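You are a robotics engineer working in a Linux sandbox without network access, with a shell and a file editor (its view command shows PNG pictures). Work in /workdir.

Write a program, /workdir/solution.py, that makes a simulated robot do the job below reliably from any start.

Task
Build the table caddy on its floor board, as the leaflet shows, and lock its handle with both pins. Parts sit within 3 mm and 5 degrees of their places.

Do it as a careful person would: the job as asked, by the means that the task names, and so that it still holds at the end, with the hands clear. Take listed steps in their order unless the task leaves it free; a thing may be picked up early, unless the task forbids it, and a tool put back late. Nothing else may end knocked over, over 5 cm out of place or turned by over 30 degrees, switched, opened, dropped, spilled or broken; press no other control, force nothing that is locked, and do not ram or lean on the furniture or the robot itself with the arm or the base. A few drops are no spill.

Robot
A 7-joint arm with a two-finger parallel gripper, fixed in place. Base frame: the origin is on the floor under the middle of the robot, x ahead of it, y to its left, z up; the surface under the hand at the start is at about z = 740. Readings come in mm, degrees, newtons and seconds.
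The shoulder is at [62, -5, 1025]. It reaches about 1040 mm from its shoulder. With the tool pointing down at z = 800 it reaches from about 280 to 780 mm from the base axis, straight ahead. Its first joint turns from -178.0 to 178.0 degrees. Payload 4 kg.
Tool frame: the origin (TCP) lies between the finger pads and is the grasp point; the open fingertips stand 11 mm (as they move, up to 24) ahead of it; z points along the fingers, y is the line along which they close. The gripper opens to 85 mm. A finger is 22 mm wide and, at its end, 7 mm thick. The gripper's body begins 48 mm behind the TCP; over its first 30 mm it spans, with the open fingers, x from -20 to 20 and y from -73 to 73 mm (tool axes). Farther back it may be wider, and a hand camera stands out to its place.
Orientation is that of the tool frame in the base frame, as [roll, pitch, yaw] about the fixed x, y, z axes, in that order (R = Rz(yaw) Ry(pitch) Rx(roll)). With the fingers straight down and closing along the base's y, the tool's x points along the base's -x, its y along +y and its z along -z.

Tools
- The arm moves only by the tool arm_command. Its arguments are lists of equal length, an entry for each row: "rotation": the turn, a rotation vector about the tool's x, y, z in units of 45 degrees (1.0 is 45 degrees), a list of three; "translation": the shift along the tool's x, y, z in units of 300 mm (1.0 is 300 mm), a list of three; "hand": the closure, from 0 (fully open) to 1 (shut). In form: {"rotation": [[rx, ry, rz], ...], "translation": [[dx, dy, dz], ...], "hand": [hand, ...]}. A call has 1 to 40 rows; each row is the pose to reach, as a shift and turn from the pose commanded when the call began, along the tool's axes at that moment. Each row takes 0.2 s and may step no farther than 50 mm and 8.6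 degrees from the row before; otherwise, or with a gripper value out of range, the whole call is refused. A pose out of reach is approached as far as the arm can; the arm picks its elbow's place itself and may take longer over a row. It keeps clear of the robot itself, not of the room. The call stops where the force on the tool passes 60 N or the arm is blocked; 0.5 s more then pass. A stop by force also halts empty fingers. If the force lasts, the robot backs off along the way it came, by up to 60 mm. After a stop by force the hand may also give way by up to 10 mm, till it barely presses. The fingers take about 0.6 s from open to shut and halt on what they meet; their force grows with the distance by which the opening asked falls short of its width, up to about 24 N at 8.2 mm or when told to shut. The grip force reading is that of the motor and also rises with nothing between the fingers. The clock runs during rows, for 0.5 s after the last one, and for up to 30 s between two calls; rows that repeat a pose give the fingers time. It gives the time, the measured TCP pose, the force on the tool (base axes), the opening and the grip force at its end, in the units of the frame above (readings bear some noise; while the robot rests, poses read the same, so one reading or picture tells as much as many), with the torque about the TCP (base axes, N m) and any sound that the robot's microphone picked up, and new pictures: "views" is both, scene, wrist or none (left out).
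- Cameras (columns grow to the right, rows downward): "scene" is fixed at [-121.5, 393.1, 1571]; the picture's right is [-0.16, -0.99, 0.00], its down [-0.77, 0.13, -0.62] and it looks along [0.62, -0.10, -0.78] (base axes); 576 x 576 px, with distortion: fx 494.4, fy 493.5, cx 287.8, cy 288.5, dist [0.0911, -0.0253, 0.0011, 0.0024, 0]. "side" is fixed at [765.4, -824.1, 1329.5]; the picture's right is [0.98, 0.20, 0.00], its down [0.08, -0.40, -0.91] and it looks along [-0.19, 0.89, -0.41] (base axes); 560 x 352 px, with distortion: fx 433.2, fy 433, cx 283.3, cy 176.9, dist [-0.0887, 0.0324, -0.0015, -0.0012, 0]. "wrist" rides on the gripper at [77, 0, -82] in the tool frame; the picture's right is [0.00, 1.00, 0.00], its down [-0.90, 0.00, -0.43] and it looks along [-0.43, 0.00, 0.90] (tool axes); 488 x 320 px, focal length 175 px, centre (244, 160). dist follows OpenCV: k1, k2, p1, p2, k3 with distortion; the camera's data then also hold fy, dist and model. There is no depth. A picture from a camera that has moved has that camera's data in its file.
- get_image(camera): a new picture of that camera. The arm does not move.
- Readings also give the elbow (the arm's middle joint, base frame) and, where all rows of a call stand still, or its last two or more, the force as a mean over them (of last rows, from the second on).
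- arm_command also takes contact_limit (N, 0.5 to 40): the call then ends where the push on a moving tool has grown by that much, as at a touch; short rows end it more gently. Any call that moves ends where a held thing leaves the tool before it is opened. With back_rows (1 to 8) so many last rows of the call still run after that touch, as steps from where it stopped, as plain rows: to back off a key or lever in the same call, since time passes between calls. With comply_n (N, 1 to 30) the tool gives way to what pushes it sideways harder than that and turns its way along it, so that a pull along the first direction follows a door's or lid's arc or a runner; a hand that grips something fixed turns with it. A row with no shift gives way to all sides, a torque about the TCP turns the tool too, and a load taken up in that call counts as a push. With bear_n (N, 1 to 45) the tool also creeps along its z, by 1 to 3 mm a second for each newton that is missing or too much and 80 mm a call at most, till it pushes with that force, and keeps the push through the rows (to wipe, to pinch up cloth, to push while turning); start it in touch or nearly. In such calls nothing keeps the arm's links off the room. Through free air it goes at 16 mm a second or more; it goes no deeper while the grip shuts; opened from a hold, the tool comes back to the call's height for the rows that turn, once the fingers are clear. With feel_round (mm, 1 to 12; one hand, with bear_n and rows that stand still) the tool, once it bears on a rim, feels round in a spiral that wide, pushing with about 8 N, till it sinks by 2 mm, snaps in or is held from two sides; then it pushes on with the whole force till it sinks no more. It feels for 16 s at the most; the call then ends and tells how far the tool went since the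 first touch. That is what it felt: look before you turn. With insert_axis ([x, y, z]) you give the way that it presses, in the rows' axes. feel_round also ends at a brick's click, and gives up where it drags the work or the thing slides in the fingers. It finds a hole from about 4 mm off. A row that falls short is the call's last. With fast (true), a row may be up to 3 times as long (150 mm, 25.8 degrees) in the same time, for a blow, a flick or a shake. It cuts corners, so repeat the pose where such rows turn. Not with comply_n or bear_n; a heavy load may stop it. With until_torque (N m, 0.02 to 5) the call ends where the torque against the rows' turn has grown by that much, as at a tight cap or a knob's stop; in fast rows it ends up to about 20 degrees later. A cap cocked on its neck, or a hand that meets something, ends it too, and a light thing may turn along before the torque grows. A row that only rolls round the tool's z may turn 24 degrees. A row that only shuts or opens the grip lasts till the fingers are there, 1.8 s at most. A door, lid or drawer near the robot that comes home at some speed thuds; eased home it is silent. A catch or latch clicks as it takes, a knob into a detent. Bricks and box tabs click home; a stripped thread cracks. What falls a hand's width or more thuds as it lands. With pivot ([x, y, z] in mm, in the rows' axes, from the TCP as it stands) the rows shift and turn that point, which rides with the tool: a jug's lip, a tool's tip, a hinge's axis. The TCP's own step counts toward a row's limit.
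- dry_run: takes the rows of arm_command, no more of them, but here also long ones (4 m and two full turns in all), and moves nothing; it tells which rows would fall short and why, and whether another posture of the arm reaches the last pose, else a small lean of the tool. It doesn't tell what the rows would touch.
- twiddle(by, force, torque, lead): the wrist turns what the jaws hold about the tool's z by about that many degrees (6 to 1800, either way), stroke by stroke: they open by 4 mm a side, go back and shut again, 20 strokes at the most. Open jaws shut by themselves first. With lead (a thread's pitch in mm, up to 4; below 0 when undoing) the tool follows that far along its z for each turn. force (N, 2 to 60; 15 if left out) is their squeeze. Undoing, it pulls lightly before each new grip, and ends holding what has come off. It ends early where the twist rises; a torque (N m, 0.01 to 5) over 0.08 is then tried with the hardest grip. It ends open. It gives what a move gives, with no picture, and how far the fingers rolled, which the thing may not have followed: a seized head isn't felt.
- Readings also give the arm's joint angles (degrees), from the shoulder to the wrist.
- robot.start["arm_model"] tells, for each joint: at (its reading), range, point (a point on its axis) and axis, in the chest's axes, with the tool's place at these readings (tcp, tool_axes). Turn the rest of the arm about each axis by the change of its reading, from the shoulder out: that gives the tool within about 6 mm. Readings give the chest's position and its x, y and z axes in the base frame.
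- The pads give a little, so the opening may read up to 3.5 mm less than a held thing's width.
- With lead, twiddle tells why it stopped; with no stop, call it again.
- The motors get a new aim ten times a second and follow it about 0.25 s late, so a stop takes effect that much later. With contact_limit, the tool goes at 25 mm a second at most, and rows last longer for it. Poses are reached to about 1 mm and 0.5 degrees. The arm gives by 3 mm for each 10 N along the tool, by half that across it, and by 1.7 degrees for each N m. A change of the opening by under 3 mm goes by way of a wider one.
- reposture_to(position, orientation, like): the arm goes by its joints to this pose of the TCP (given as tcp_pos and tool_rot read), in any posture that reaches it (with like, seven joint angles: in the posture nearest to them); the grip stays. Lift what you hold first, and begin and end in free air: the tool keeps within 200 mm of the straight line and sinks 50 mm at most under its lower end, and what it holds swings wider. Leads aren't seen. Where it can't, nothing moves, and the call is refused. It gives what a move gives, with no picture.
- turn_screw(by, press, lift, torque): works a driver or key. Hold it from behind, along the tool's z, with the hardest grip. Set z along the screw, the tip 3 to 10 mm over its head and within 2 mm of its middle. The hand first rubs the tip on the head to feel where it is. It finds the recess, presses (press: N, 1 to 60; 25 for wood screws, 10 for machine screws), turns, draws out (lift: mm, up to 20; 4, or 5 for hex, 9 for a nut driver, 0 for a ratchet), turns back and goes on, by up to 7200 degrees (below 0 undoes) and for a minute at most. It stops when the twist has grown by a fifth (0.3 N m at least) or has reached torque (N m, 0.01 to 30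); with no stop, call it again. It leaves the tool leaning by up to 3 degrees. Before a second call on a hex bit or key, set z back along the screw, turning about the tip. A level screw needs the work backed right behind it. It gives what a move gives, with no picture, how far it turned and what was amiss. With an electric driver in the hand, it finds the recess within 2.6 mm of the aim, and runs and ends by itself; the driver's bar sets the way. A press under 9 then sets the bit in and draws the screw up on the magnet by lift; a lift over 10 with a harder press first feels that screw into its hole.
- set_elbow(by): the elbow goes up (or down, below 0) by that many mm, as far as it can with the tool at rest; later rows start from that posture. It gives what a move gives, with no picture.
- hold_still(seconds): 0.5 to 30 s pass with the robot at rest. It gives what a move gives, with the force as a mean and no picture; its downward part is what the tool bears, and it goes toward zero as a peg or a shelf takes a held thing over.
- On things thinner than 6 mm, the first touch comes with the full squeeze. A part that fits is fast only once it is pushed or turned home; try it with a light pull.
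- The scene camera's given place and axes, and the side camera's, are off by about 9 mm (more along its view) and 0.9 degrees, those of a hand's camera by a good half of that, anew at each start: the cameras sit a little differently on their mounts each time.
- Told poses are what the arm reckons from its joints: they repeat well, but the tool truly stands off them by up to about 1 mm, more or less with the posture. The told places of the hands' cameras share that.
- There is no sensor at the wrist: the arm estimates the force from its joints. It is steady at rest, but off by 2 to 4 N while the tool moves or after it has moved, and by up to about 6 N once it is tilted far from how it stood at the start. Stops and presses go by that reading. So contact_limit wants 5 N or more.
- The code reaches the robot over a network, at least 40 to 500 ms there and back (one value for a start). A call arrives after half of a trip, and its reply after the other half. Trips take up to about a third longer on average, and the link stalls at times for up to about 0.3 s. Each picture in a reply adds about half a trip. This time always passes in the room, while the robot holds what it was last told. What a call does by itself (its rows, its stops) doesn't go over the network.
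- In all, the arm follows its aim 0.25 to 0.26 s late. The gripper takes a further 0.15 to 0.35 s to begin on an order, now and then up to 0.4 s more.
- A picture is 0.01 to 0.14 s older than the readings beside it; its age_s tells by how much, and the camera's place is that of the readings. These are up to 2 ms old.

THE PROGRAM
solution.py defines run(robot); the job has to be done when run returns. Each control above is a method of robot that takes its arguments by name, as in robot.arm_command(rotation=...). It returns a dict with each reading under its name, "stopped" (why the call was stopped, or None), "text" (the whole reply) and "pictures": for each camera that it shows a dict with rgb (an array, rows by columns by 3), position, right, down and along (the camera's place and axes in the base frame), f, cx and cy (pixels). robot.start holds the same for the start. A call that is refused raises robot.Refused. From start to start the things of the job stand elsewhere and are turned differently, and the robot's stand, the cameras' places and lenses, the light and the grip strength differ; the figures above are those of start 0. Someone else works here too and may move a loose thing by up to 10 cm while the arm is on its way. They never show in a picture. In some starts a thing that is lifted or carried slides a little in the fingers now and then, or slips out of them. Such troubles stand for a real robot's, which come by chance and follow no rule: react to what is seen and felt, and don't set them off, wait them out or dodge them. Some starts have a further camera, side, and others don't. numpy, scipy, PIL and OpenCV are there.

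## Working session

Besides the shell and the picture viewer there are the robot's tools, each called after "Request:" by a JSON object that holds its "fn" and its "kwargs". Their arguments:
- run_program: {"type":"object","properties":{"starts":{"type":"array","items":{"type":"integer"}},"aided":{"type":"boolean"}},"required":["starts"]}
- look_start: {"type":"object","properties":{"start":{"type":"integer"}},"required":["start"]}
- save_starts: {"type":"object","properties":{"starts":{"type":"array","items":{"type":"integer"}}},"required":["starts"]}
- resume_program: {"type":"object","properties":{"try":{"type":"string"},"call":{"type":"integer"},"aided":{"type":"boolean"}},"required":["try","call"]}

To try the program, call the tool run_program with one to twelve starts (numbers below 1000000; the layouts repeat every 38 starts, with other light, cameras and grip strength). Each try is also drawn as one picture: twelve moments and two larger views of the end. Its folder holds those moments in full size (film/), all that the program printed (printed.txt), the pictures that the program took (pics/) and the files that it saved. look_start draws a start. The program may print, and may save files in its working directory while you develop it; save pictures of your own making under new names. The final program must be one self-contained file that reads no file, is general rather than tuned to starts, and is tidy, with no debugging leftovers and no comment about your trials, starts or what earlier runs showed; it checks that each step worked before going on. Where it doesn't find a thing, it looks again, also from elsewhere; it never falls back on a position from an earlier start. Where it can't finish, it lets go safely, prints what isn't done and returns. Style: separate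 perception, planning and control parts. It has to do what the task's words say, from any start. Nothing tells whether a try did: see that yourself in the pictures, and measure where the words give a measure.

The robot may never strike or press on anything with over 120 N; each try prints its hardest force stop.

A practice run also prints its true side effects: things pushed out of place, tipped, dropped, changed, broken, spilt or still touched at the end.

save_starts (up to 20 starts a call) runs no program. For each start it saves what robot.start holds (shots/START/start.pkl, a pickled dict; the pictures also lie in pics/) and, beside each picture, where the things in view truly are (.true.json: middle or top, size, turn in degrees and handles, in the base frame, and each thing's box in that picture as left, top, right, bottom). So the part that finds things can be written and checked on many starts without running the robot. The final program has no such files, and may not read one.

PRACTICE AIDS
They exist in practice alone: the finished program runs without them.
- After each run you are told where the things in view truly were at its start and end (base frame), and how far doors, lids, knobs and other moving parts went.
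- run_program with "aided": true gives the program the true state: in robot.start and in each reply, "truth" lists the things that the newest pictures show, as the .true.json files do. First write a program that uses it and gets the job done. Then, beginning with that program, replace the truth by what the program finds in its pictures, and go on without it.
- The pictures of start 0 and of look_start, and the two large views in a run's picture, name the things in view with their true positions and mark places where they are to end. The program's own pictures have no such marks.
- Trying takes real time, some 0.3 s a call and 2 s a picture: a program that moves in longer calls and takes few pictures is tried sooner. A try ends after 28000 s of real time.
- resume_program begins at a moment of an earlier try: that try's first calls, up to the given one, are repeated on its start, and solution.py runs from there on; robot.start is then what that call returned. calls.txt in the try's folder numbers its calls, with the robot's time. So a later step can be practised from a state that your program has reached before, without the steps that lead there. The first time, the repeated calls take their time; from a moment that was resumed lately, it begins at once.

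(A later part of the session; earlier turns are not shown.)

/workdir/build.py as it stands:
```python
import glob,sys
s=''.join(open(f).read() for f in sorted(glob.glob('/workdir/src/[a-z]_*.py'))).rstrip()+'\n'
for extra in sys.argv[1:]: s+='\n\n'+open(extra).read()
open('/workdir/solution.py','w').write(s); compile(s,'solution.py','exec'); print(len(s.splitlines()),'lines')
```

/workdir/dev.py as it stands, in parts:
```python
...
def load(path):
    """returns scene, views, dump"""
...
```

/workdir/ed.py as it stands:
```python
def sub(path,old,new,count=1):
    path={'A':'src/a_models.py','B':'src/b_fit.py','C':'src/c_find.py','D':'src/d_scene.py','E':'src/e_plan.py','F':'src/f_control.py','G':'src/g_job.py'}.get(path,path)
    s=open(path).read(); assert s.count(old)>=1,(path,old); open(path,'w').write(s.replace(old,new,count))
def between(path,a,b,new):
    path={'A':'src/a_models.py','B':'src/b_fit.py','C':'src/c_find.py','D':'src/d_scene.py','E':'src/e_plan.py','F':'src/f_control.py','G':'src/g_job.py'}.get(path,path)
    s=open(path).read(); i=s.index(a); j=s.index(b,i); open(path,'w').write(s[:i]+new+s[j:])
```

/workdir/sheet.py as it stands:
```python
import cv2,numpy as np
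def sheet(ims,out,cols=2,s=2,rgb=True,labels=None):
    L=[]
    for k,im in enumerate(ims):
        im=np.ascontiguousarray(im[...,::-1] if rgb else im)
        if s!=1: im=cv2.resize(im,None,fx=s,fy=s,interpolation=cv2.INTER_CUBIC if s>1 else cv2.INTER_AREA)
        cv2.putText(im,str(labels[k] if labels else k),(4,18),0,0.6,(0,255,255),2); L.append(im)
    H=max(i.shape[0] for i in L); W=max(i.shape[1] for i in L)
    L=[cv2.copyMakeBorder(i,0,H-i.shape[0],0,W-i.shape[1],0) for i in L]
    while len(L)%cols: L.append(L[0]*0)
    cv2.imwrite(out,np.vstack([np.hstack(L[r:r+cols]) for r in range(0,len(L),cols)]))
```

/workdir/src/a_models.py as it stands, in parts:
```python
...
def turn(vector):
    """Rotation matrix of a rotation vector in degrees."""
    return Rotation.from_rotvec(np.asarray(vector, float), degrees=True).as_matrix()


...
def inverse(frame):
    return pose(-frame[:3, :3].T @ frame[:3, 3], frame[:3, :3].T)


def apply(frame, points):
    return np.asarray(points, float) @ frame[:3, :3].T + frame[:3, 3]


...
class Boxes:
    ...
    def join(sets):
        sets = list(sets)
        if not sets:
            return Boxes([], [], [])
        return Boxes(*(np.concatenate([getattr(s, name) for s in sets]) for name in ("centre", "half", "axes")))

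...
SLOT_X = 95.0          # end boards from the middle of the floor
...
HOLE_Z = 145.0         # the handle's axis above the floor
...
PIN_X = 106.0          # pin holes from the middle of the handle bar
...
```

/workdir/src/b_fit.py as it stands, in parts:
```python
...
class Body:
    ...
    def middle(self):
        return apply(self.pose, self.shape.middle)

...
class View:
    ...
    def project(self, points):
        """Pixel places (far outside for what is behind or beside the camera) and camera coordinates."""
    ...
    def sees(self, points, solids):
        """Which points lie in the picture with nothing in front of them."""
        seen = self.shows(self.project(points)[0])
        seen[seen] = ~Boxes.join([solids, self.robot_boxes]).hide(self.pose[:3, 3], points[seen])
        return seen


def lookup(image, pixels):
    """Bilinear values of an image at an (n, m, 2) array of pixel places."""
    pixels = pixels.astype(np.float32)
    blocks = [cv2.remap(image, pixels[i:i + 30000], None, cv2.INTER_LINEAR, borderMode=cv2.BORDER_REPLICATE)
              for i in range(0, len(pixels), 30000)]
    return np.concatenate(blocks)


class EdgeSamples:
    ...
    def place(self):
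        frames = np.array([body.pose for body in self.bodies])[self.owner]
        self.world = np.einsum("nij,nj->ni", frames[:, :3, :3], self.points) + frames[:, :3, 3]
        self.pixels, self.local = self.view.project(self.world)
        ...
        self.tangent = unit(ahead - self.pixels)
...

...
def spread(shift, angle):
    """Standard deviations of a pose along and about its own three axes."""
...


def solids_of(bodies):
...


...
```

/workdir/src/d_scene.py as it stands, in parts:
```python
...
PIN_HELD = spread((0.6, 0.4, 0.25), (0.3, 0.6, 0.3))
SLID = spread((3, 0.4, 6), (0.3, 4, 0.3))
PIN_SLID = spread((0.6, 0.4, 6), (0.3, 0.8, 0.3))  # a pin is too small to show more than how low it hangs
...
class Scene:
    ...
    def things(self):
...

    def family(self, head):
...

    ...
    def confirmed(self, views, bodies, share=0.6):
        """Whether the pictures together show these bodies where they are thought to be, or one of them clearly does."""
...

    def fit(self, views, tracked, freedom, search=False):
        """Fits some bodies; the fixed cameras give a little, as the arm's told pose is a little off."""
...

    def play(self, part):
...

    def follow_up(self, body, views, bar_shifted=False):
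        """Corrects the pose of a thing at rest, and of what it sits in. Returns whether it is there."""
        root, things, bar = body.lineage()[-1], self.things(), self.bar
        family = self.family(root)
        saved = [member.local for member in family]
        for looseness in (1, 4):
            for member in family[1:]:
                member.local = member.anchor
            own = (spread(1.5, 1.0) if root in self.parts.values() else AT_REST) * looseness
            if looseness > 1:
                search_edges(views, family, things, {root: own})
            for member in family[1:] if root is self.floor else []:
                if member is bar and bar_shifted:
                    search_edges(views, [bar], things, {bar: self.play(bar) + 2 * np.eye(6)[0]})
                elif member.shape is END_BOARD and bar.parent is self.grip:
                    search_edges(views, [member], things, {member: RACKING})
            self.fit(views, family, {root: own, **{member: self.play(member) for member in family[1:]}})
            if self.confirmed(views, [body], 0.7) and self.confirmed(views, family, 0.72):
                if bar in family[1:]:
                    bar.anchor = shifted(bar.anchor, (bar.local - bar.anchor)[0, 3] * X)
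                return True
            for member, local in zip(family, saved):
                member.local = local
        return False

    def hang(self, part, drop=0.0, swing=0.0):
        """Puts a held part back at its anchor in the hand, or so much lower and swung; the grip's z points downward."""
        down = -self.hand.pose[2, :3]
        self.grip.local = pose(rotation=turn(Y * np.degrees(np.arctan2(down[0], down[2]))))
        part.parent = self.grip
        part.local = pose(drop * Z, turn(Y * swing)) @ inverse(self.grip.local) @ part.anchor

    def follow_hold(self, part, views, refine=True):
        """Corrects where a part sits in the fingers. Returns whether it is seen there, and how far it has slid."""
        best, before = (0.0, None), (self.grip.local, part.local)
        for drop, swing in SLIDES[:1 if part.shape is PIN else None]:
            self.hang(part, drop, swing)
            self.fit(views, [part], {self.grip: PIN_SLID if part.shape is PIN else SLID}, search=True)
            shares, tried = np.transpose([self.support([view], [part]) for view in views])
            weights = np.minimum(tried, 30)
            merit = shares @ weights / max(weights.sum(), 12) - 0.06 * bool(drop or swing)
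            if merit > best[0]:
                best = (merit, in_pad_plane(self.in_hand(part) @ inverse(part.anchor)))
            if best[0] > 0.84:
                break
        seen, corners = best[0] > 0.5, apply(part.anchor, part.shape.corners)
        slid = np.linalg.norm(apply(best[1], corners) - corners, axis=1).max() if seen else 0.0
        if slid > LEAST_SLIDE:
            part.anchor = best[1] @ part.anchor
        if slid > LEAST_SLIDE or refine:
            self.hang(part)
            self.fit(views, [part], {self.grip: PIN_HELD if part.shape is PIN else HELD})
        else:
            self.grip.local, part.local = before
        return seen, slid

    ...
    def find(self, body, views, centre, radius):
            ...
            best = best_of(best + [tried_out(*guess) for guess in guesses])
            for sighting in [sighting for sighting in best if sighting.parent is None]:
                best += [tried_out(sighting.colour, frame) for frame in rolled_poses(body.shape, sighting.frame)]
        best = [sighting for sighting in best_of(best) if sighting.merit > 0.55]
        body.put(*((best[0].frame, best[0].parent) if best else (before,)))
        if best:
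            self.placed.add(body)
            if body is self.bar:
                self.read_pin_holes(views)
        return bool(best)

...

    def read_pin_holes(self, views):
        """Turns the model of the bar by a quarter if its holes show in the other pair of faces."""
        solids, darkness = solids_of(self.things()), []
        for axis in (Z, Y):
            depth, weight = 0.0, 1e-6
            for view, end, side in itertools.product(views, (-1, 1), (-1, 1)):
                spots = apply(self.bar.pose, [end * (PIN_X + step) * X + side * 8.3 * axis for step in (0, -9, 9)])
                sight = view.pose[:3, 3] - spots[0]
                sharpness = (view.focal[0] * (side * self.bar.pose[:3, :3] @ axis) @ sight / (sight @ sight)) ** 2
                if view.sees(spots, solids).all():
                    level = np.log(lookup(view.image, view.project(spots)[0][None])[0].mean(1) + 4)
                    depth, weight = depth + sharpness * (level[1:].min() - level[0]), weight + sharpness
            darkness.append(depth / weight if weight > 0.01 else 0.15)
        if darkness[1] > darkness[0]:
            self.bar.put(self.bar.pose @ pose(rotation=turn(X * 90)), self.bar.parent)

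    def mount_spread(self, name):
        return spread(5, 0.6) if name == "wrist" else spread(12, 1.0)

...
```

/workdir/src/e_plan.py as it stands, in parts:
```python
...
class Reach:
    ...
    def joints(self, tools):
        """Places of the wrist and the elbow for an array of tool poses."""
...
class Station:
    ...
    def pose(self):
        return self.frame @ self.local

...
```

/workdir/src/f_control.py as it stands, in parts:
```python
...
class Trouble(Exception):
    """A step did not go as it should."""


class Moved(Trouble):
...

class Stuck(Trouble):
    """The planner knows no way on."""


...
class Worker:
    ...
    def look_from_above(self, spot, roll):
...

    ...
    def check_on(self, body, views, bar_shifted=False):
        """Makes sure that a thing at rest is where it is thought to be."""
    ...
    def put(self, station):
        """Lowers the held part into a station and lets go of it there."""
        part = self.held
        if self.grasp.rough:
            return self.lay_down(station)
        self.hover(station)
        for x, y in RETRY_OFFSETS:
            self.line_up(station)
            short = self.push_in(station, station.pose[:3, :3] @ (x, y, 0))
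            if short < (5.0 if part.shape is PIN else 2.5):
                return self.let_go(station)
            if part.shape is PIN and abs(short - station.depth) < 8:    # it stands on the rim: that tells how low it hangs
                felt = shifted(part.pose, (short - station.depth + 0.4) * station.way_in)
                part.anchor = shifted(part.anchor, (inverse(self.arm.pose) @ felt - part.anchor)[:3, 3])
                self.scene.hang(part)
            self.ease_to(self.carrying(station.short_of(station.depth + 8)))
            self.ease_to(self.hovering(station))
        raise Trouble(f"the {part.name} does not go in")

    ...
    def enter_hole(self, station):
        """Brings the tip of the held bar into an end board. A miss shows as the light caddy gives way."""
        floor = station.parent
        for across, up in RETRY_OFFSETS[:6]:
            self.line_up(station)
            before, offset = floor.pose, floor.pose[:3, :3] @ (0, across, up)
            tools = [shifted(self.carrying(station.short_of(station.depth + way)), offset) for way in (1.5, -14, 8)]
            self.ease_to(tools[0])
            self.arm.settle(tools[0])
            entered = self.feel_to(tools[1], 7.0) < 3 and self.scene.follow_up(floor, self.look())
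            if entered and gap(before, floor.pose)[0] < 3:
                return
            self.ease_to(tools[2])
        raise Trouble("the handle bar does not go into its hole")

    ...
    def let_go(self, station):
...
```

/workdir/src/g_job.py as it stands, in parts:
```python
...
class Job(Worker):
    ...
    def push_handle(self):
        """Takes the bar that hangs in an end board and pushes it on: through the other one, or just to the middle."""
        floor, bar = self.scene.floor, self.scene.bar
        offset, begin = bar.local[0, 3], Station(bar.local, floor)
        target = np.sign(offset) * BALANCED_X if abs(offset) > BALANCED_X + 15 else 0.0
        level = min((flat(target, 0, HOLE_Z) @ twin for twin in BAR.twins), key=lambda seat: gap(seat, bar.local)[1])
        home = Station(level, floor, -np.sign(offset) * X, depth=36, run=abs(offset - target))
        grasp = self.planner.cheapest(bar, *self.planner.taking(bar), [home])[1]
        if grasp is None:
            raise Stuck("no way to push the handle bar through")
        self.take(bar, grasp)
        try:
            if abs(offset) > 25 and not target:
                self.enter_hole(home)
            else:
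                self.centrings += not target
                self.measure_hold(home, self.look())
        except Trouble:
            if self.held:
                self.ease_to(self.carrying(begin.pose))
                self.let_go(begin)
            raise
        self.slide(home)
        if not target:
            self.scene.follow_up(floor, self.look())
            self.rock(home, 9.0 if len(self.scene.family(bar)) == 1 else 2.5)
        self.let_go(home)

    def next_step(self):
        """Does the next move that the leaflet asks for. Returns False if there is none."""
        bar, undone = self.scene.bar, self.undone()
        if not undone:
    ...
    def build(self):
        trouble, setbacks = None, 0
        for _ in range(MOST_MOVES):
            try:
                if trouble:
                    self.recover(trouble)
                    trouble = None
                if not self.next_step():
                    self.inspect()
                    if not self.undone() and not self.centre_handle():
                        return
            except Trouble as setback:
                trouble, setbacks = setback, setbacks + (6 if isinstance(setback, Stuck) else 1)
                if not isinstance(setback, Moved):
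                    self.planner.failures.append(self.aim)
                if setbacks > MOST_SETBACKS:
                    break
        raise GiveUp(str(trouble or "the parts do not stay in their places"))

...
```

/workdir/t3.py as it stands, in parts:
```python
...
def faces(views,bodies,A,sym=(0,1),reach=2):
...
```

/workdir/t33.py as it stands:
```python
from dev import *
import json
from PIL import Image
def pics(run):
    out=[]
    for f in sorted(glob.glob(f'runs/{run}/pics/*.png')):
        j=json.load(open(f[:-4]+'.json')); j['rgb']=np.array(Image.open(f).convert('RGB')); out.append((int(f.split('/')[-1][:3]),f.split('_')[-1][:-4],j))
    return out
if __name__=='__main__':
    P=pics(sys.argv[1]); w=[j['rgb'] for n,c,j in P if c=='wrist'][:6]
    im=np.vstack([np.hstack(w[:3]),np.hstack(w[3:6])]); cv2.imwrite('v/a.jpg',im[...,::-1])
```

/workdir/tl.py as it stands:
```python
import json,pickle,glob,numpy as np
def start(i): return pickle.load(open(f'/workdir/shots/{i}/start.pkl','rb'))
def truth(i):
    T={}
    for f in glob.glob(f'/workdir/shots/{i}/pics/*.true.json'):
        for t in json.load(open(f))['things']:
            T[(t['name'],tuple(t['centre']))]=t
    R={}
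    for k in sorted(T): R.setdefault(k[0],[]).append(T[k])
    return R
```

View /workdir/v/a.jpg

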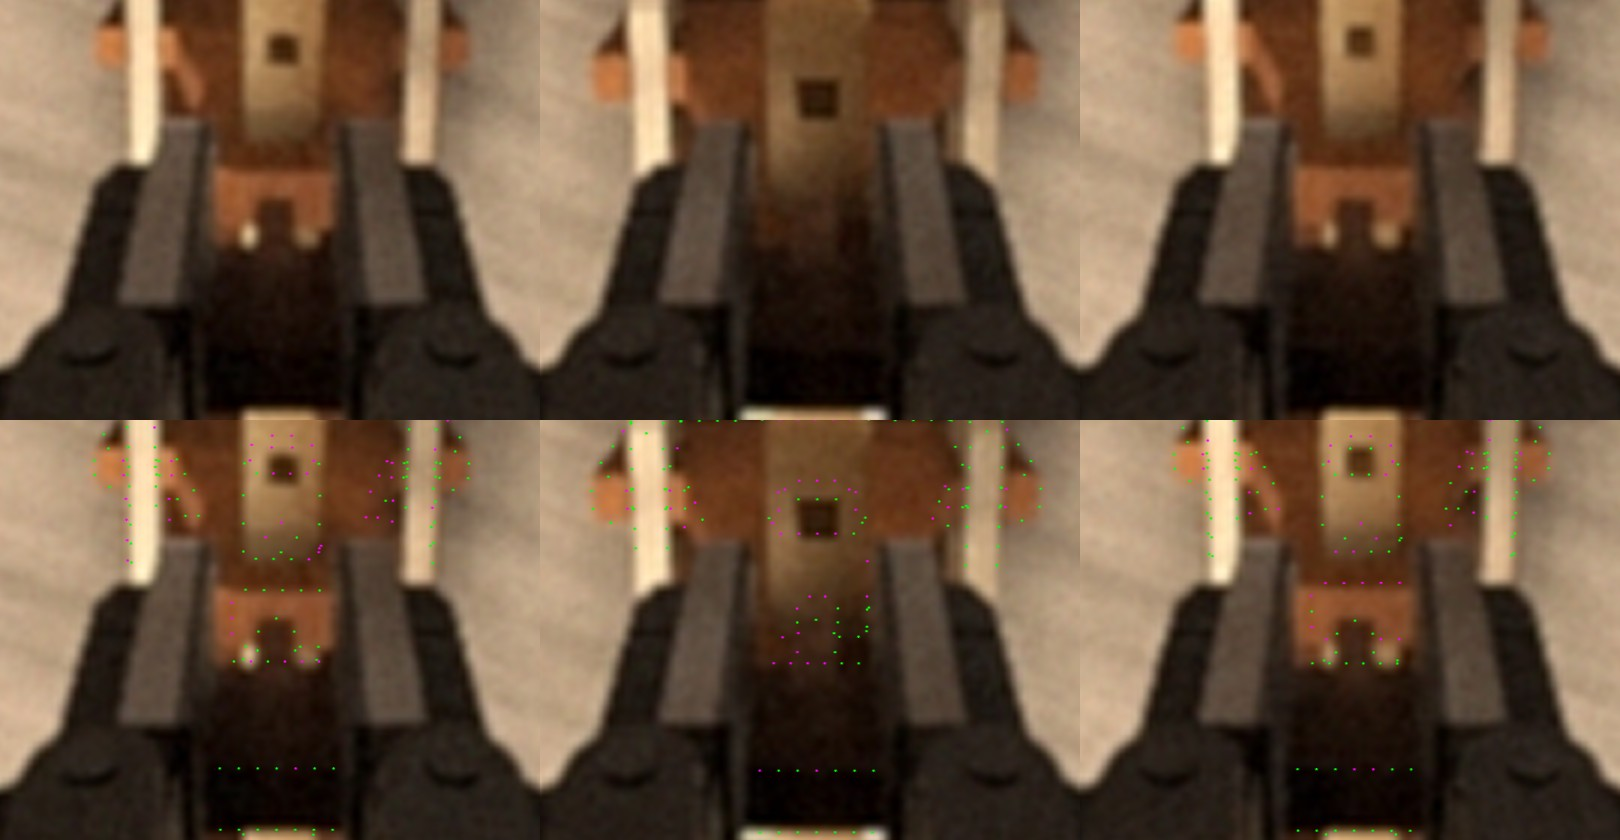

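```bash
cd /workdir && awk '{n=substr($0,2,index($0,"]")-2); split(n,x," "); if (x[1]>=185 && x[1]<=247) print}' runs/017_start92/log.txt | sed 's/  */ /g; s/\[ /[/g' | cut -c1-150;  awk '{n=substr($0,2,index($0,"]")-2); split(n,x," "); if (x[1]>=311 && x[1]<=330) print}' runs/017_start92/log.txt | sed 's/  */ /g; s/\[ /[/g' | cut -c1-150; python - <<'EOF'
import cv2,numpy as np
ims=[cv2.imread(f'/workdir/runs/017_start92/o{n}_hold.jpg') for n in (235,243,247)]
cv2.imwrite('/workdir/v/a.jpg',cv2.resize(np.vstack(ims),None,fx=0.8,fy=0.8,interpolation=cv2.INTER_AREA),[1,85])
EOF
```

```text
[185 308] follow_up divider True moved [-0.45 0.3 -0.01 -0.21 -0.04 0. ] wr1.00/85 sc0.97/30 
[185 308] TAKE handle bar w16 tip[56. 0. -7.] tilt2
[190 318] follow_up handle bar True moved [0.28 -0.39 0.09 -0.22 -0.05 -0. ] wr1.00/114 sc0.93/68 
[192 322] arm_command 8 [497.5 335.6 783. ] F [-0.7 -1.7 -0.7] w 36.7 
[193 323] arm_command 4 [498. 334.3 774. ] F [0.4 -0.4 -0.2] w 36.7 
[197 330] taken w 16.1 [42.7 47.6 7.3 82.8 -4.1 49.6 16. ]
[198 334] ENTER [92. 0. 145. 0. 0. 0.] w16 tip[56. 0. -7.] tilt0
[201 336] hold handle bar True 0.8 slid [-0.09 -0.44 0.49 0.01 -0.06 -0.26] wr0.97/66 sc0.98/84 
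[201 336] follow_up floor board True moved [-0.14 -0.46 -0.15 0.02 -0.01 0.02] wr0.00/0 sc0.94/81 
[205 339] hold handle bar True 1.4 slid [0.02 -0.36 0.78 0.01 -0.09 -0.22] wr0.98/66 sc0.96/85 
[205 339] follow_up floor board True moved [-0.25 -0.26 -0.02 0.01 -0.01 -0.02] wr0.00/0 sc0.98/81 
[210 347] arm_command 6 [285.8 260.5 918.3] F [0.7 -1. -1. ] w 16.1 
[213 348] follow_up floor board True moved [-0.12 -0.05 -0.19 0.04 -0.02 -0.06] wr0.98/16 sc0.93/80 
[214 352] arm_command 10 [299.4 297.6 918.5] F [-0.2 -1.2 -1.3] w 16.1 
[215 354] arm_command 11 [313.9 335.1 918.4] F [-0.7 -0.8 -0.6] w 16.1 
[216 357] arm_command 11 [327.9 372.9 918.2] F [-0.2 -1.6 -1.1] w 16.1 
[221 362] follow_up handle bar True moved [0.05 0.16 -0.49 0.17 -0.11 -0.59] barx 91.7 wr0.99/105 sc1.00/87 
[221 362] TAKE handle bar w16 tip[-38. 0. -10.] tilt0
[226 369] follow_up handle bar True moved [0.56 0.5 0.31 0.01 0.27 0.01] barx 91.6 wr0.95/90 sc0.97/87 
[228 373] arm_command 7 [362.8 460. 923.4] F [-0.5 -1.3 -0.8] w 36.7 
[229 375] arm_command 4 [360.4 458.9 913.7] F [-0.2 -1.5 -0.9] w 36.7 
[232 379] taken w 16.1 [57.7 38.3 1.5 76.3 -0.4 65. 11.9]
[232 379] ENTER [0. 0. 145. 0. 0. 0.] w16 tip[-38. 0. -10.] tilt0
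[235 380] hold handle bar True 3.2 slid [0.4 -0.48 -2.43 -0.04 -0.32 -0.27] wr0.89/59 sc0.97/77 
[235 380] follow_up floor board True moved [-0.35 0. 0.09 -0.01 0.03 0.04] wr1.00/9 sc0.90/81 
[239 383] hold handle bar True 1.0 slid [0.39 -0.27 -2.11 -0.04 -0.37 -0.27] wr0.85/58 sc1.00/78 
[239 383] follow_up floor board True moved [-0.04 0.12 0.11 -0. 0.01 -0.05] wr0.89/9 sc0.88/81 
[243 388] hold handle bar True 6.3 slid [1.26 -0.41 -3.09 -0.04 -2.37 -0.16] wr0.86/61 sc0.90/77 
[243 388] follow_up floor board True moved [-0.73 0.36 0.4 0.01 -0.09 0.06] wr0.00/0 sc0.97/81 
[247 393] hold handle bar True 4.4 slid [2.21 -0.58 -0.78 -0. -3.93 -0.23] wr0.89/56 sc0.94/77 
[247 393] follow_up floor board False moved [0. 0. 0. 0. 0. 0.] wr0.56/9 sc0.56/81 
[247 393] TROUBLE the floor board is not where it was
[311 478] hold handle bar True 2.7 slid [0.84 -0.35 -0.46 0.01 0.05 -0.33] wr0.79/68 sc0.88/75 
[311 478] follow_up floor board True moved [0.06 0.36 0.74 0. 0.01 -0.09] wr0.00/0 sc0.96/67 
[316 487] arm_command 6 [368.1 472.7 915.1] F [-0.8 -1.6 -2.4] w 16.1 
[319 488] follow_up floor board True moved [0.9 -0.05 -0.06 -0.02 0.01 0.03] wr0.00/0 sc0.91/68 
[320 490] arm_command 7 [375.9 492.8 914.9] F [-0.7 -0.7 -2.2] w 16.1 
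[323 492] follow_up floor board True moved [-5.39 -0.14 0.03 0.03 0.09 0.06] wr0.00/0 sc0.95/66 
```

View /workdir/v/a.jpg

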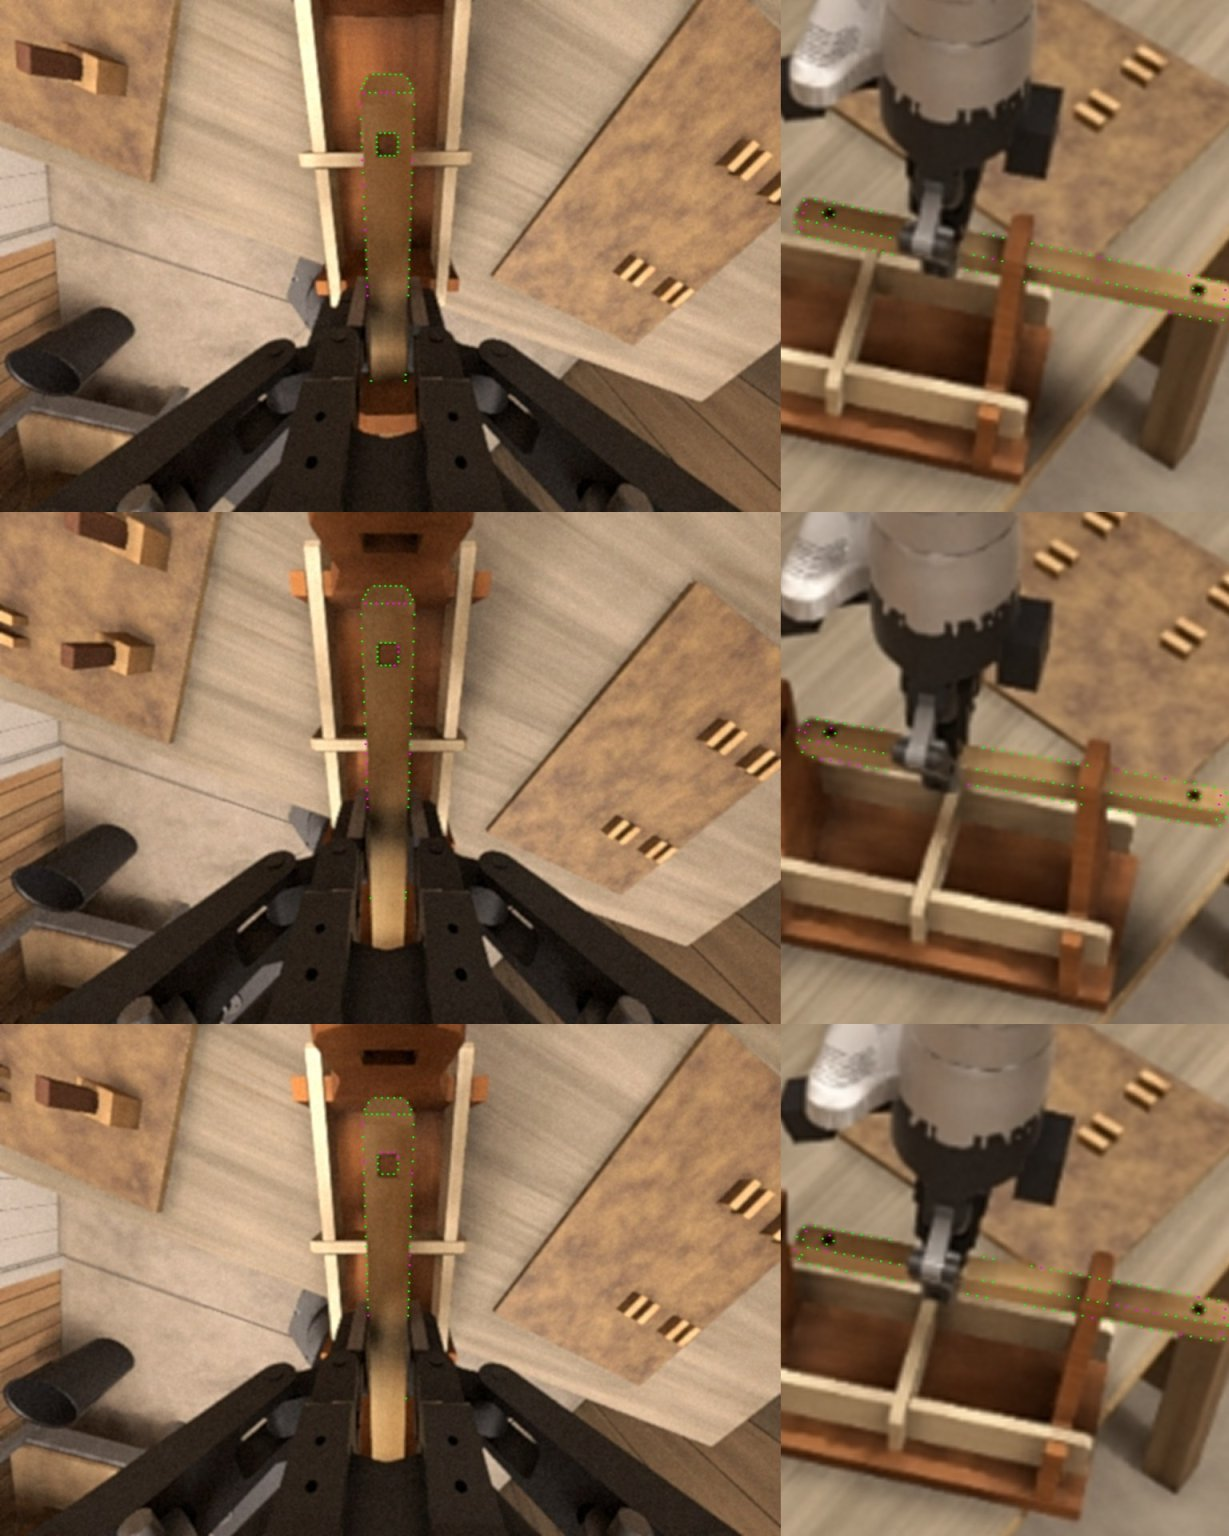

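```bash
cd /workdir && for d in runs/012_* runs/017_start10*; do grep -h " hold " $d/log.txt | sed 's/  */ /g; s/\[ /[/g' | awk -v d=${d##*start} '{for(i=1;i<=NF;i++) if($i=="slid" && $(i-1)>3.0) print d, $0}' | cut -c1-130 | awk '!s[$4 $5 $6 $7 $8 $9 $10]++' | head -9; done
```

```text
0 [185 298] hold divider True 7.1 slid [0.81 0.58 1.14 0. 4.9 0.19] wr0.89/50 sc0.94/18 err [2. -0.8 -2.1] tilt 0
0 [189 301] hold divider True 6.3 slid [0.85 0.62 -0.69 0. 0.7 0.2 ] wr0.98/50 sc0.99/20 err [0.4 -0.3 -0.1] tilt 4
0 [268 402] hold handle bar True 6.4 slid [-0.09 -0.04 1.48 -0.04 -2.49 -0.04] wr0.77/50 sc0.99/79 err [-0.1 -0.7 -0.3] tilt 1
0 [348 533] hold pin 1 True 8.6 slid [-1.16 0.19 8.32 -0.09 0.64 -0.02] wr0.93/17 sc0.78/9 err [0.3 0.4 -9.1] tilt 4
0 [352 538] hold pin 1 True 10.9 slid [-0.07 0.06 -2.43 -0.02 1.52 -0.01] wr0.75/21 sc0.90/10 err [0.2 -0.2 2. ] tilt 4
1 [45 97] hold end board 2 True 12.2 slid [0.74 0.83 0.5 0.27 -4.53 -0.11] wr0.96/117 sc0.96/77 err [-0.9 0. 0.3] tilt 5
1 [82 162] hold end board 1 True 15.7 slid [3.21 0.85 6.25 -0.01 -4.73 -0.12] wr0.97/110 sc0.98/76 err [-1.4 -0.6 0.4] tilt 5
15 [179 362] hold divider True 3.2 slid [-0.63 0.52 0.92 0.12 2.3 -0.02] wr0.92/49 sc0.98/37 err [-0.3 -0.7 -2.1] tilt 0
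15 [183 367] hold divider True 3.5 slid [-0.6 0.66 -0.3 0.27 0.16 -0.06] wr1.00/46 sc0.85/35 err [0.2 -0.1 -0.6] tilt 2
15 [187 371] hold divider True 3.3 slid [-0.51 0.43 0.84 0.12 2.16 -0.02] wr0.94/50 sc0.98/36 err [0.5 -0.9 -1.7] tilt 0
15 [191 376] hold divider True 3.1 slid [-0.67 0.48 -0.17 0.23 0.28 -0.11] wr1.00/46 sc0.93/35 err [-0.1 -0.2 -0.6] tilt 2
15 [195 381] hold divider True 3.2 slid [-0.42 0.7 0.63 0.13 2.3 -0.02] wr0.92/49 sc0.89/37 err [-0.1 -0.4 -1. ] tilt 0
15 [199 386] hold divider True 3.8 slid [-0.75 0.58 -0.67 0.19 0.09 -0.14] wr0.97/45 sc0.93/34 err [-0.1 0.6 -0.3] tilt 2
19 [208 331] hold handle bar True 4.9 slid [-0.38 -0.53 1.45 -0.03 -1.13 -0.06] wr1.00/72 sc0.95/41 err [0.2 -0.9 -1.2] tilt 1
2 [45 108] hold end board 2 True 8.9 slid [1.37 0.32 8.29 0. 0.44 -0.03] wr0.88/84 sc0.93/69 err [0.3 -1.2 -0. ] tilt 0
2 [145 293] hold side rail 1 True 10.4 slid [1.43 0.66 2.14 -0.13 -3.35 -0.11] wr0.98/156 sc1.00/53 err [0.4 -0.6 1.4] tilt 4
24 [109 190] hold end board 1 True 7.3 slid [1.19 -0.61 6.63 -0.02 0.38 0.07] wr0.83/94 sc0.93/80 err [0.8 -0.1 -0.2] tilt 0
24 [648 977] hold pin 1 True 3.2 slid [-1.8 0.33 2.73 -0.08 -0.68 -0.11] wr0.82/17 sc0.85/13 err [-0.1 -0.8 -4. ] tilt 2
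24 [951 1378] hold pin 1 True 6.9 slid [-3.72 0.45 8.77 -0.19 1.46 -0.11] wr0.74/16 sc0.95/20 err [0.7 -0.2 -1.2] tilt 2
3 [237 370] hold handle bar True 6.2 slid [1. 0.07 -3.53 -0.06 2.05 0.37] wr0.98/46 sc0.98/62 err [-0.5 0.6 -0.3] tilt 0
102 [76 143] hold end board 2 True 12.7 slid [-1. 0.25 12.69 0.05 -0.06 0.1 ] wr0.95/96 sc0.95/61 
102 [207 334] hold handle bar True 4.7 slid [-2.57 0.27 2.34 -0.14 0.82 0. ] wr0.73/63 sc1.00/105 
105 [138 226] hold side rail 1 True 3.1 slid [0.26 0.5 -1.18 0.04 0.08 -0.19] wr0.90/121 sc0.97/62 
105 [252 377] hold handle bar True 4.3 slid [1.23 0.54 -2.03 -0.05 -0.75 -0.18] wr0.99/52 sc0.89/56 
105 [260 387] hold handle bar True 3.2 slid [1.24 0.56 -0.62 -0.05 -2.15 -0.13] wr0.96/42 sc0.85/56 
105 [264 391] hold handle bar True 5.6 slid [2.31 0.42 -2.13 -0.05 -3.49 0.02] wr0.91/54 sc0.89/58 
105 [300 438] hold handle bar True 11.7 slid [12.82 0.17 0.7 -0.02 -0.65 0.09] wr0.78/57 sc0.81/58 
105 [308 446] hold handle bar True 3.2 slid [15.23 0.18 0.86 -0.05 -0.75 -0.1 ] wr0.84/55 sc0.73/59 
105 [312 451] hold handle bar True 3.1 slid [15.55 0.17 -0.11 -0.05 -0.65 -0.05] wr0.69/55 sc0.79/61 
105 [351 505] hold handle bar True 6.3 slid [-5.95 0.2 -1.59 -0.01 0.47 -0.04] wr0.80/65 sc0.81/49 
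105 [378 545] hold handle bar True 4.7 slid [-3.87 0.16 -2.16 -0.03 -0.09 -0.19] wr0.82/69 sc0.77/50 
```

```bash
cd /workdir && cat > e4.py <<'EOF'
from ed import *
between('D','    def read_pin_holes(self, views):','    def mount_spread(self, name):','''    def hole_darkness(self, views, axis, shifts):
        """How dark the bar is where pin holes along an axis would be, for each of some shifts along its length.

        Returns the darkness and the sharpness of each sight of a hole, the latter 0 where it is hidden.
        """
        solids, sights = solids_of(thing for thing in self.things() if thing is not self.bar), []
        for view, end, side in itertools.product(views, (-1, 1), (-1, 1)):
            ring = np.array([0 * X, end * 8 * X, -end * 8 * X, 5.8 * np.cross(X, axis), -5.8 * np.cross(X, axis)])
            spots = apply(self.bar.pose, np.outer(end * PIN_X + shifts, X)[:, None] + ring + side * 8.1 * axis)
            sight = view.pose[:3, 3] - spots[len(shifts) // 2, 0]
            sharpness = view.focal[0] * (side * self.bar.pose[:3, :3] @ axis) @ sight / (sight @ sight)
            if sharpness > 0.1:
                seen = view.sees(spots.reshape(-1, 3), solids).reshape(len(shifts), -1)
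                seen[:, 3:] &= sharpness > 0.4
                level = np.log(lookup(view.image, view.project(spots)[0]).mean(2) + 4)
                telling = seen[:, 0] & seen[:, 1] & (seen.sum(1) > 2)
                darkness = np.where(seen, level, np.inf)[:, 1:].min(1) - level[:, 0]
                sights.append((np.where(telling, darkness, 0), telling * sharpness))
        return np.reshape(sights, (-1, 2, len(shifts))).transpose(1, 0, 2)

    def read_bar_roll(self, views):
        """Turns the model of the bar by a quarter if its holes show in the other pair of faces."""
        means = []
        for axis in (Z, Y):
            darkness, sharpness = self.hole_darkness(views, axis, np.zeros(1))
            means.append(np.average(darkness, weights=sharpness ** 2) if sharpness.any() else 0.15)
        if means[1] > means[0]:
            self.bar.put(self.bar.pose @ pose(rotation=turn(X * 90)), self.bar.parent)

    def read_bar_shift(self, views):
        """Moves the model of the bar along its length to where its holes show; its long edges fit anywhere."""
        shifts = np.arange(-36.0, 37.0)
        darkness = self.hole_darkness(views, Z, shifts)[0].clip(0, 0.8).sum(0)
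        darkness = np.convolve(darkness, (0.2, 0.2, 0.2, 0.2, 0.2), "same")
        self.last = darkness
        if darkness.max() > 0.12 + darkness[np.abs(shifts) < 2.5].max():
            self.bar.local = self.bar.anchor = self.bar.local @ pose(shifts[darkness.argmax()] * X)

''')
sub('D','self.read_pin_holes(views)','self.read_bar_roll(views)')
EOF
python e4.py; cat > t37.py <<'EOF'
from dev import *
import os
for run in sys.argv[1:]:
    out=[]
    for f in sorted(glob.glob(f'runs/{run}/d*_up.pkl'),key=lambda f:int(os.path.basename(f)[1:].split('_')[0])):
        n=int(os.path.basename(f)[1:].split('_')[0])
        if n<180 or n>700: continue
        sc,views,d=load(f)
        if sc.bar.parent is not sc.floor or len(sc.family(sc.bar))>1: continue
        x=sc.bar.local[0,3]; sg=np.sign(sc.bar.local[0,0]); sc.read_bar_shift(views); D=sc.last; k=D.argmax(); rest=D[np.abs(np.arange(len(D))-k)>6].max()
        tr=[t for t in d['truth'] or [] if t['name']=='handle bar']
        out.append(f"{n}:{x:.0f}{(k-36)*sg:+.0f}({D[k]:.2f}/{rest:.2f})"+(f"T{apply(inverse(sc.floor.pose),tr[0]['centre'])[0]:.0f}" if tr else ''))
    print(run,' '.join(out[:26]))
EOF
python t37.py 017_start92 017_start105 017_start102 012_start{0,2,3,4,15,19}
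```

```text
017_start92 221:92+0(2.06/0.01) 226:92+0(1.98/0.03) 253:92-6(0.43/0.00) 263:92+21(0.22/0.12) 268:86-36(0.39/0.06) 283:86-34(2.02/0.01) 293:83-32(5.12/0.06) 298:73-22(1.74/0.07) 332:0-22(0.90/0.07) 337:-3-19(1.22/0.08) 359:0-18(1.11/0.11) 364:-1-16(1.11/0.13) 384:-0-15(1.16/0.07) 389:1+32(0.00/0.00) 400:1-15(1.56/0.04) 404:2-16(1.48/0.02) 414:3-17(1.46/0.02) 418:3-18(1.23/0.06) 428:3-17(1.53/0.02) 432:3-17(1.24/0.10) 442:3-16(1.43/0.02) 446:3-17(1.43/0.15) 456:3-17(1.48/0.02) 460:3-17(1.48/0.12) 470:3-17(1.39/0.03) 474:3-18(1.55/0.19)
017_start105 222:92+7(2.13/0.26) 227:99+0(2.34/0.19) 270:99-9(0.55/0.07) 280:99-19(0.12/0.11) 286:99+7(0.12/0.09) 291:95-36(0.55/0.16) 337:0+6(0.40/0.40) 342:-5-16(0.59/0.43) 364:0-22(0.54/0.27) 369:-3-19(0.71/0.31) 391:0+5(0.29/0.29) 396:-4-18(0.73/0.31) 418:0-19(0.63/0.14) 423:-2+10(0.19/0.00) 434:-2+9(0.24/0.00) 438:-2+7(0.02/0.00) 448:-3+11(0.11/0.00) 452:-3+8(0.01/0.00) 462:-3+9(0.10/0.00) 466:-3+20(0.01/0.00) 476:-2+9(0.15/0.01) 480:-3+8(0.04/0.01) 490:-3+9(0.05/0.01) 494:-3+19(0.00/0.00) 504:-2+13(0.03/0.00) 508:-3+19(0.01/0.00)
017_start102 232:-92-5(1.54/0.53) 240:-96+0(1.41/0.00) 274:-0+2(1.16/0.38) 279:1-36(0.00/0.00) 291:1+0(1.56/0.38) 295:1-1(0.66/0.42)
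012_start0 254:-92+29(0.21/0.02)T-94 259:-95+0(2.21/0.17)T-94 297:0+1(0.82/0.08)T1 304:2-1(1.32/0.49)T2 326:0-1(1.38/0.75)T-0 333:-0-5(0.06/0.03)T0 344:-0+0(0.73/0.45)T0 348:-0+0(0.80/0.22)T-0 352:-0+0(1.44/0.47)T0 356:-0+0(1.41/0.42)T0 360:-1+1(1.29/0.16)T0
012_start2 312:92+5(2.24/0.05)T97 317:100+1(1.52/0.02)T100 351:0+0(0.46/0.05)T-0 357:-1-22(0.03/0.03)T-1 368:-1+1(1.38/0.13)T-1 372:-1+0(0.95/0.04)T-1 382:-1+1(1.32/0.04)T-2 386:-1+0(1.10/0.10)T-2 396:-1+1(1.54/0.04)T-1 400:-1+0(1.10/0.02)T-1
012_start3 223:-92-28(0.46/0.33)T-98 228:-98-0(1.75/0.12)T-99 266:0+4(0.38/0.02)T1 271:2-2(0.69/0.12)T2 293:0-1(0.73/0.17)T-2 298:-1-1(0.74/0.20)T-2 320:-0-0(0.80/0.18)T-1 326:0-23(0.06/0.02)T-1 337:0-0(0.80/0.01)T-1 341:1-1(0.74/0.01)T-1 351:1-0(0.80/0.03)T-1 355:1-0(0.80/0.00)T-0
012_start4 224:92+6(2.16/0.08)T96 229:96+0(1.88/0.03)T95 263:0+0(0.78/0.04)T-2 268:-1-36(0.00/0.00)T-2 279:-1+1(1.44/0.03)T-2 283:-1+1(0.65/0.02)T-2
012_start15 247:-92+0(1.51/0.02)T-91 252:-91+0(2.21/0.03)T-91 286:0+26(0.23/0.05)T1 291:2+0(0.41/0.04)T2 313:0-1(0.45/0.03)T-1 319:-1+1(0.74/0.00)T-1 330:-1+1(0.92/0.04)T-1 334:-1+0(0.52/0.06)T-1
012_start19 233:92-0(2.09/0.10)T91 238:91-1(1.07/0.05)T91 278:0-0(1.24/0.12)T0 283:0-0(0.70/0.00)T0 294:0-0(1.33/0.01)T0 298:-0-0(1.16/0.02)T-1 302:-0-1(0.80/0.11)T-1
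```

```bash
cd /workdir && cat > e4.py <<'EOF'
from ed import *
between('D','    def read_bar_shift(self, views):','    def mount_spread(self, name):','''    def read_bar_shift(self, views):
        """Moves the model of the bar along its length, if its holes clearly show elsewhere. Returns whether they do."""
        shifts = np.arange(-45.0, 46.0)
        darkness = np.convolve(self.hole_darkness(views, Z, shifts)[0].clip(0, 0.8).sum(0), np.ones(5) / 5, "same")
        elsewhere = darkness.max() > max(0.5, 0.25 + darkness[np.abs(shifts) < 2.5].max())
        if elsewhere:
            self.bar.local = self.bar.local @ pose(shifts[darkness.argmax()] * X)
        return elsewhere

''')
sub('D','''            self.fit(views, family, {root: own, **{member: self.play(member) for member in family[1:]}})
''','''            freedom = {root: own, **{member: self.play(member) for member in family[1:]}}
            self.fit(views, family, freedom)
            if bar in family[1:] and self.family(bar) == [bar] and self.read_bar_shift(views):
                self.fit(views, family, freedom)
''')
between('D','    def hang(self, part, drop=0.0, swing=0.0):','        best, before = (0.0, None)','''    def hang(self, part, drop=0.0, swing=0.0, pivot=None):
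        """Puts a held part back at its anchor in the hand, or so much lower and swung.

        The grip's z points downward, and its origin is the TCP unless another pivot is given.
        """
        down = -self.hand.pose[2, :3]
        origin = (0, 0, 0) if pivot is None else apply(inverse(self.hand.pose), pivot)
        self.grip.local = pose(origin, turn(Y * np.degrees(np.arctan2(down[0], down[2]))))
        part.parent = self.grip
        part.local = pose(drop * Z, turn(Y * swing)) @ inverse(self.grip.local) @ part.anchor

    def bearings(self):
        """The middles of those holes in the end boards that the bar runs through."""
        holes = apply(self.floor.pose, [(x, 0, HOLE_Z) for x in (-SLOT_X, SLOT_X)])
        along, across, up = apply(inverse(self.bar.pose), holes).T
        return holes[(np.abs(along) < 118) & (np.hypot(across, up) < 6)]

    def follow_hold(self, part, views, refine=True):
        """Corrects where a part sits in the fingers. Returns whether it is seen there, and how far it has slid."""
        bearings = self.bearings() if part is self.bar else []
        if len(bearings):
            self.hang(part, pivot=bearings.mean(0))
            self.fit(views, [part], {self.grip: THREADED / len(bearings) ** 2})
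            return self.confirmed(views, [part], 0.5), 0.0
''')
sub('D','SLID = spread((3, 0.4, 6)','THREADED = spread((0.6, 0.4, 0.3), (0.3, 1.0, 0.3))    # of the held bar about a hole that it runs through\nSLID = spread((3, 0.4, 6)')
sub('G','''        self.let_go(home)

''','''        self.let_go(home)
        if not target:
            self.check_on(bar, self.look_from_above(floor.middle(), 80 * np.sign(self.arm.joints[6])), bar_shifted=True)

''')
sub('F','''class Stuck(Trouble):
    """The planner knows no way on."""
''','''class Misfit(Trouble):
    """A part does not go into its place."""
    weight = 5


class Stuck(Trouble):
    """The planner knows no way on."""
    weight = 6
''')
sub('F','''    """A step did not go as it should."""
''','''    """A step did not go as it should."""
    weight = 1      # toward giving up
''')
sub('F','raise Trouble(f"the {part.name} does not go in")','raise Misfit(f"the {part.name} does not go in")')
sub('F','raise Trouble("the handle bar does not go into its hole")','raise Misfit("the handle bar does not go into its hole")')
sub('G','setbacks + (6 if isinstance(setback, Stuck) else 1)','setbacks + setback.weight')
EOF
python e4.py; cat > t38.py <<'EOF'
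from dev import *
import os
for run in sys.argv[1:]:
    out=[]
    for f in sorted(glob.glob(f'runs/{run}/d*_hold.pkl'),key=lambda f:int(os.path.basename(f)[1:].split('_')[0])):
        n=int(os.path.basename(f)[1:].split('_')[0])
        if n<180 or n>400: continue
        sc,views,d=load(f)
        if sc.bar.parent is not sc.grip or not len(sc.bearings()): continue
        before=sc.hand.pose@sc.bar.anchor; r=sc.follow_hold(sc.bar,views); tip=[apply(inverse(sc.floor.pose),apply(F,[(-122,0,0),(122,0,0)])) for F in (before,sc.bar.pose)]
        k=np.abs(tip[0][:,0]).argmin() if abs(tip[0][:,0].mean())>20 else 0
        tr=[t for t in d['truth'] or [] if t['name']=='handle bar']
        out.append(f"{n}:{len(sc.bearings())} {r[0]} {np.round(tip[0][k]-(0,0,145),1)}->{np.round(tip[1][k]-tip[0][k],1)}")
    print(run,*out[:4],sep='\n   ')
EOF
python t38.py 017_start92 017_start105 017_start102 012_start{0,3,4}
```

```text
017_start92
   235:1 True [-30.4   2.2  -0.2]->[-0.4 -1.1  0.3]
   239:1 True [-30.7   0.7   1.9]->[ 0.  -0.7 -0.3]
   243:1 True [-80.3   0.   -1.4]->[-0.4 -0.8 -3. ]
   247:1 True [-31.1   1.3   1.1]->[-0.4 -1.1 -3.4]
017_start105
   236:1 True [-23.   -0.3   0.3]->[-0.8  1.  -0.3]
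   240:1 True [-79.9  -1.   -0.1]->[-0.7  0.6  0.2]
   252:1 True [-73.9  -0.   -2.6]->[-0.1  0.8 -1.7]
   256:1 True [-23.   -0.5   0.8]->[ 0.   0.4 -0.7]
017_start102
   249:1 True [26.3 -1.5  1. ]->[-0.1  0.7 -0.4]
   253:1 True [81.7  0.   0.1]->[-0.3  0.7 -1. ]
012_start0
   268:1 True [27.4 -2.5  4.3]->[-0.2  0.2 -4.1]
   272:1 True [27.  -0.1 -0.3]->[ 0.6 -0.   0.6]
   276:1 True [80.5  0.2  0.6]->[ 0.5 -0.2 -0.2]
   313:2 True [-120.3    0.5   -0.9]->[-0.3  0.2  0.5]
012_start3
   237:1 True [21.5  1.1 -5.2]->[ 1.6 -0.6  5.1]
   241:1 True [23.   0.6  0.6]->[ 0.2 -0.5  0.8]
   245:1 True [82.1  0.3  0.2]->[ 0.6 -0.4  2.1]
   280:2 True [124.1   0.4   0.1]->[ 0.1 -0.   0.4]
012_start4
   238:1 True [-25.4  -0.6   0.4]->[-0.3  0.5  0.5]
   242:1 True [-81.2  -0.3   0.2]->[-0.3  0.6  0.3]
```

```bash
cd /workdir && python build.py x_debug.py && python sim.py "[3,16]" | cut -c1-100 && python t35.py 016_start43 && cp -r src src_v4
```

```text
2235 lines
3 ok room 21 14s e:w12t8 p:w16t0[8,5] p:w16t0[-9,5]
16 ok room 7 8s e:w12t45 e:w12t30 p:w16t30[18,7] p:w16t0[-9,5]
016_start43 3 True [ 2. -0.  0.] True [2. 1. 0.] True  True [ 2. -0. -0.] True [2. 0. 0.] 25s
```

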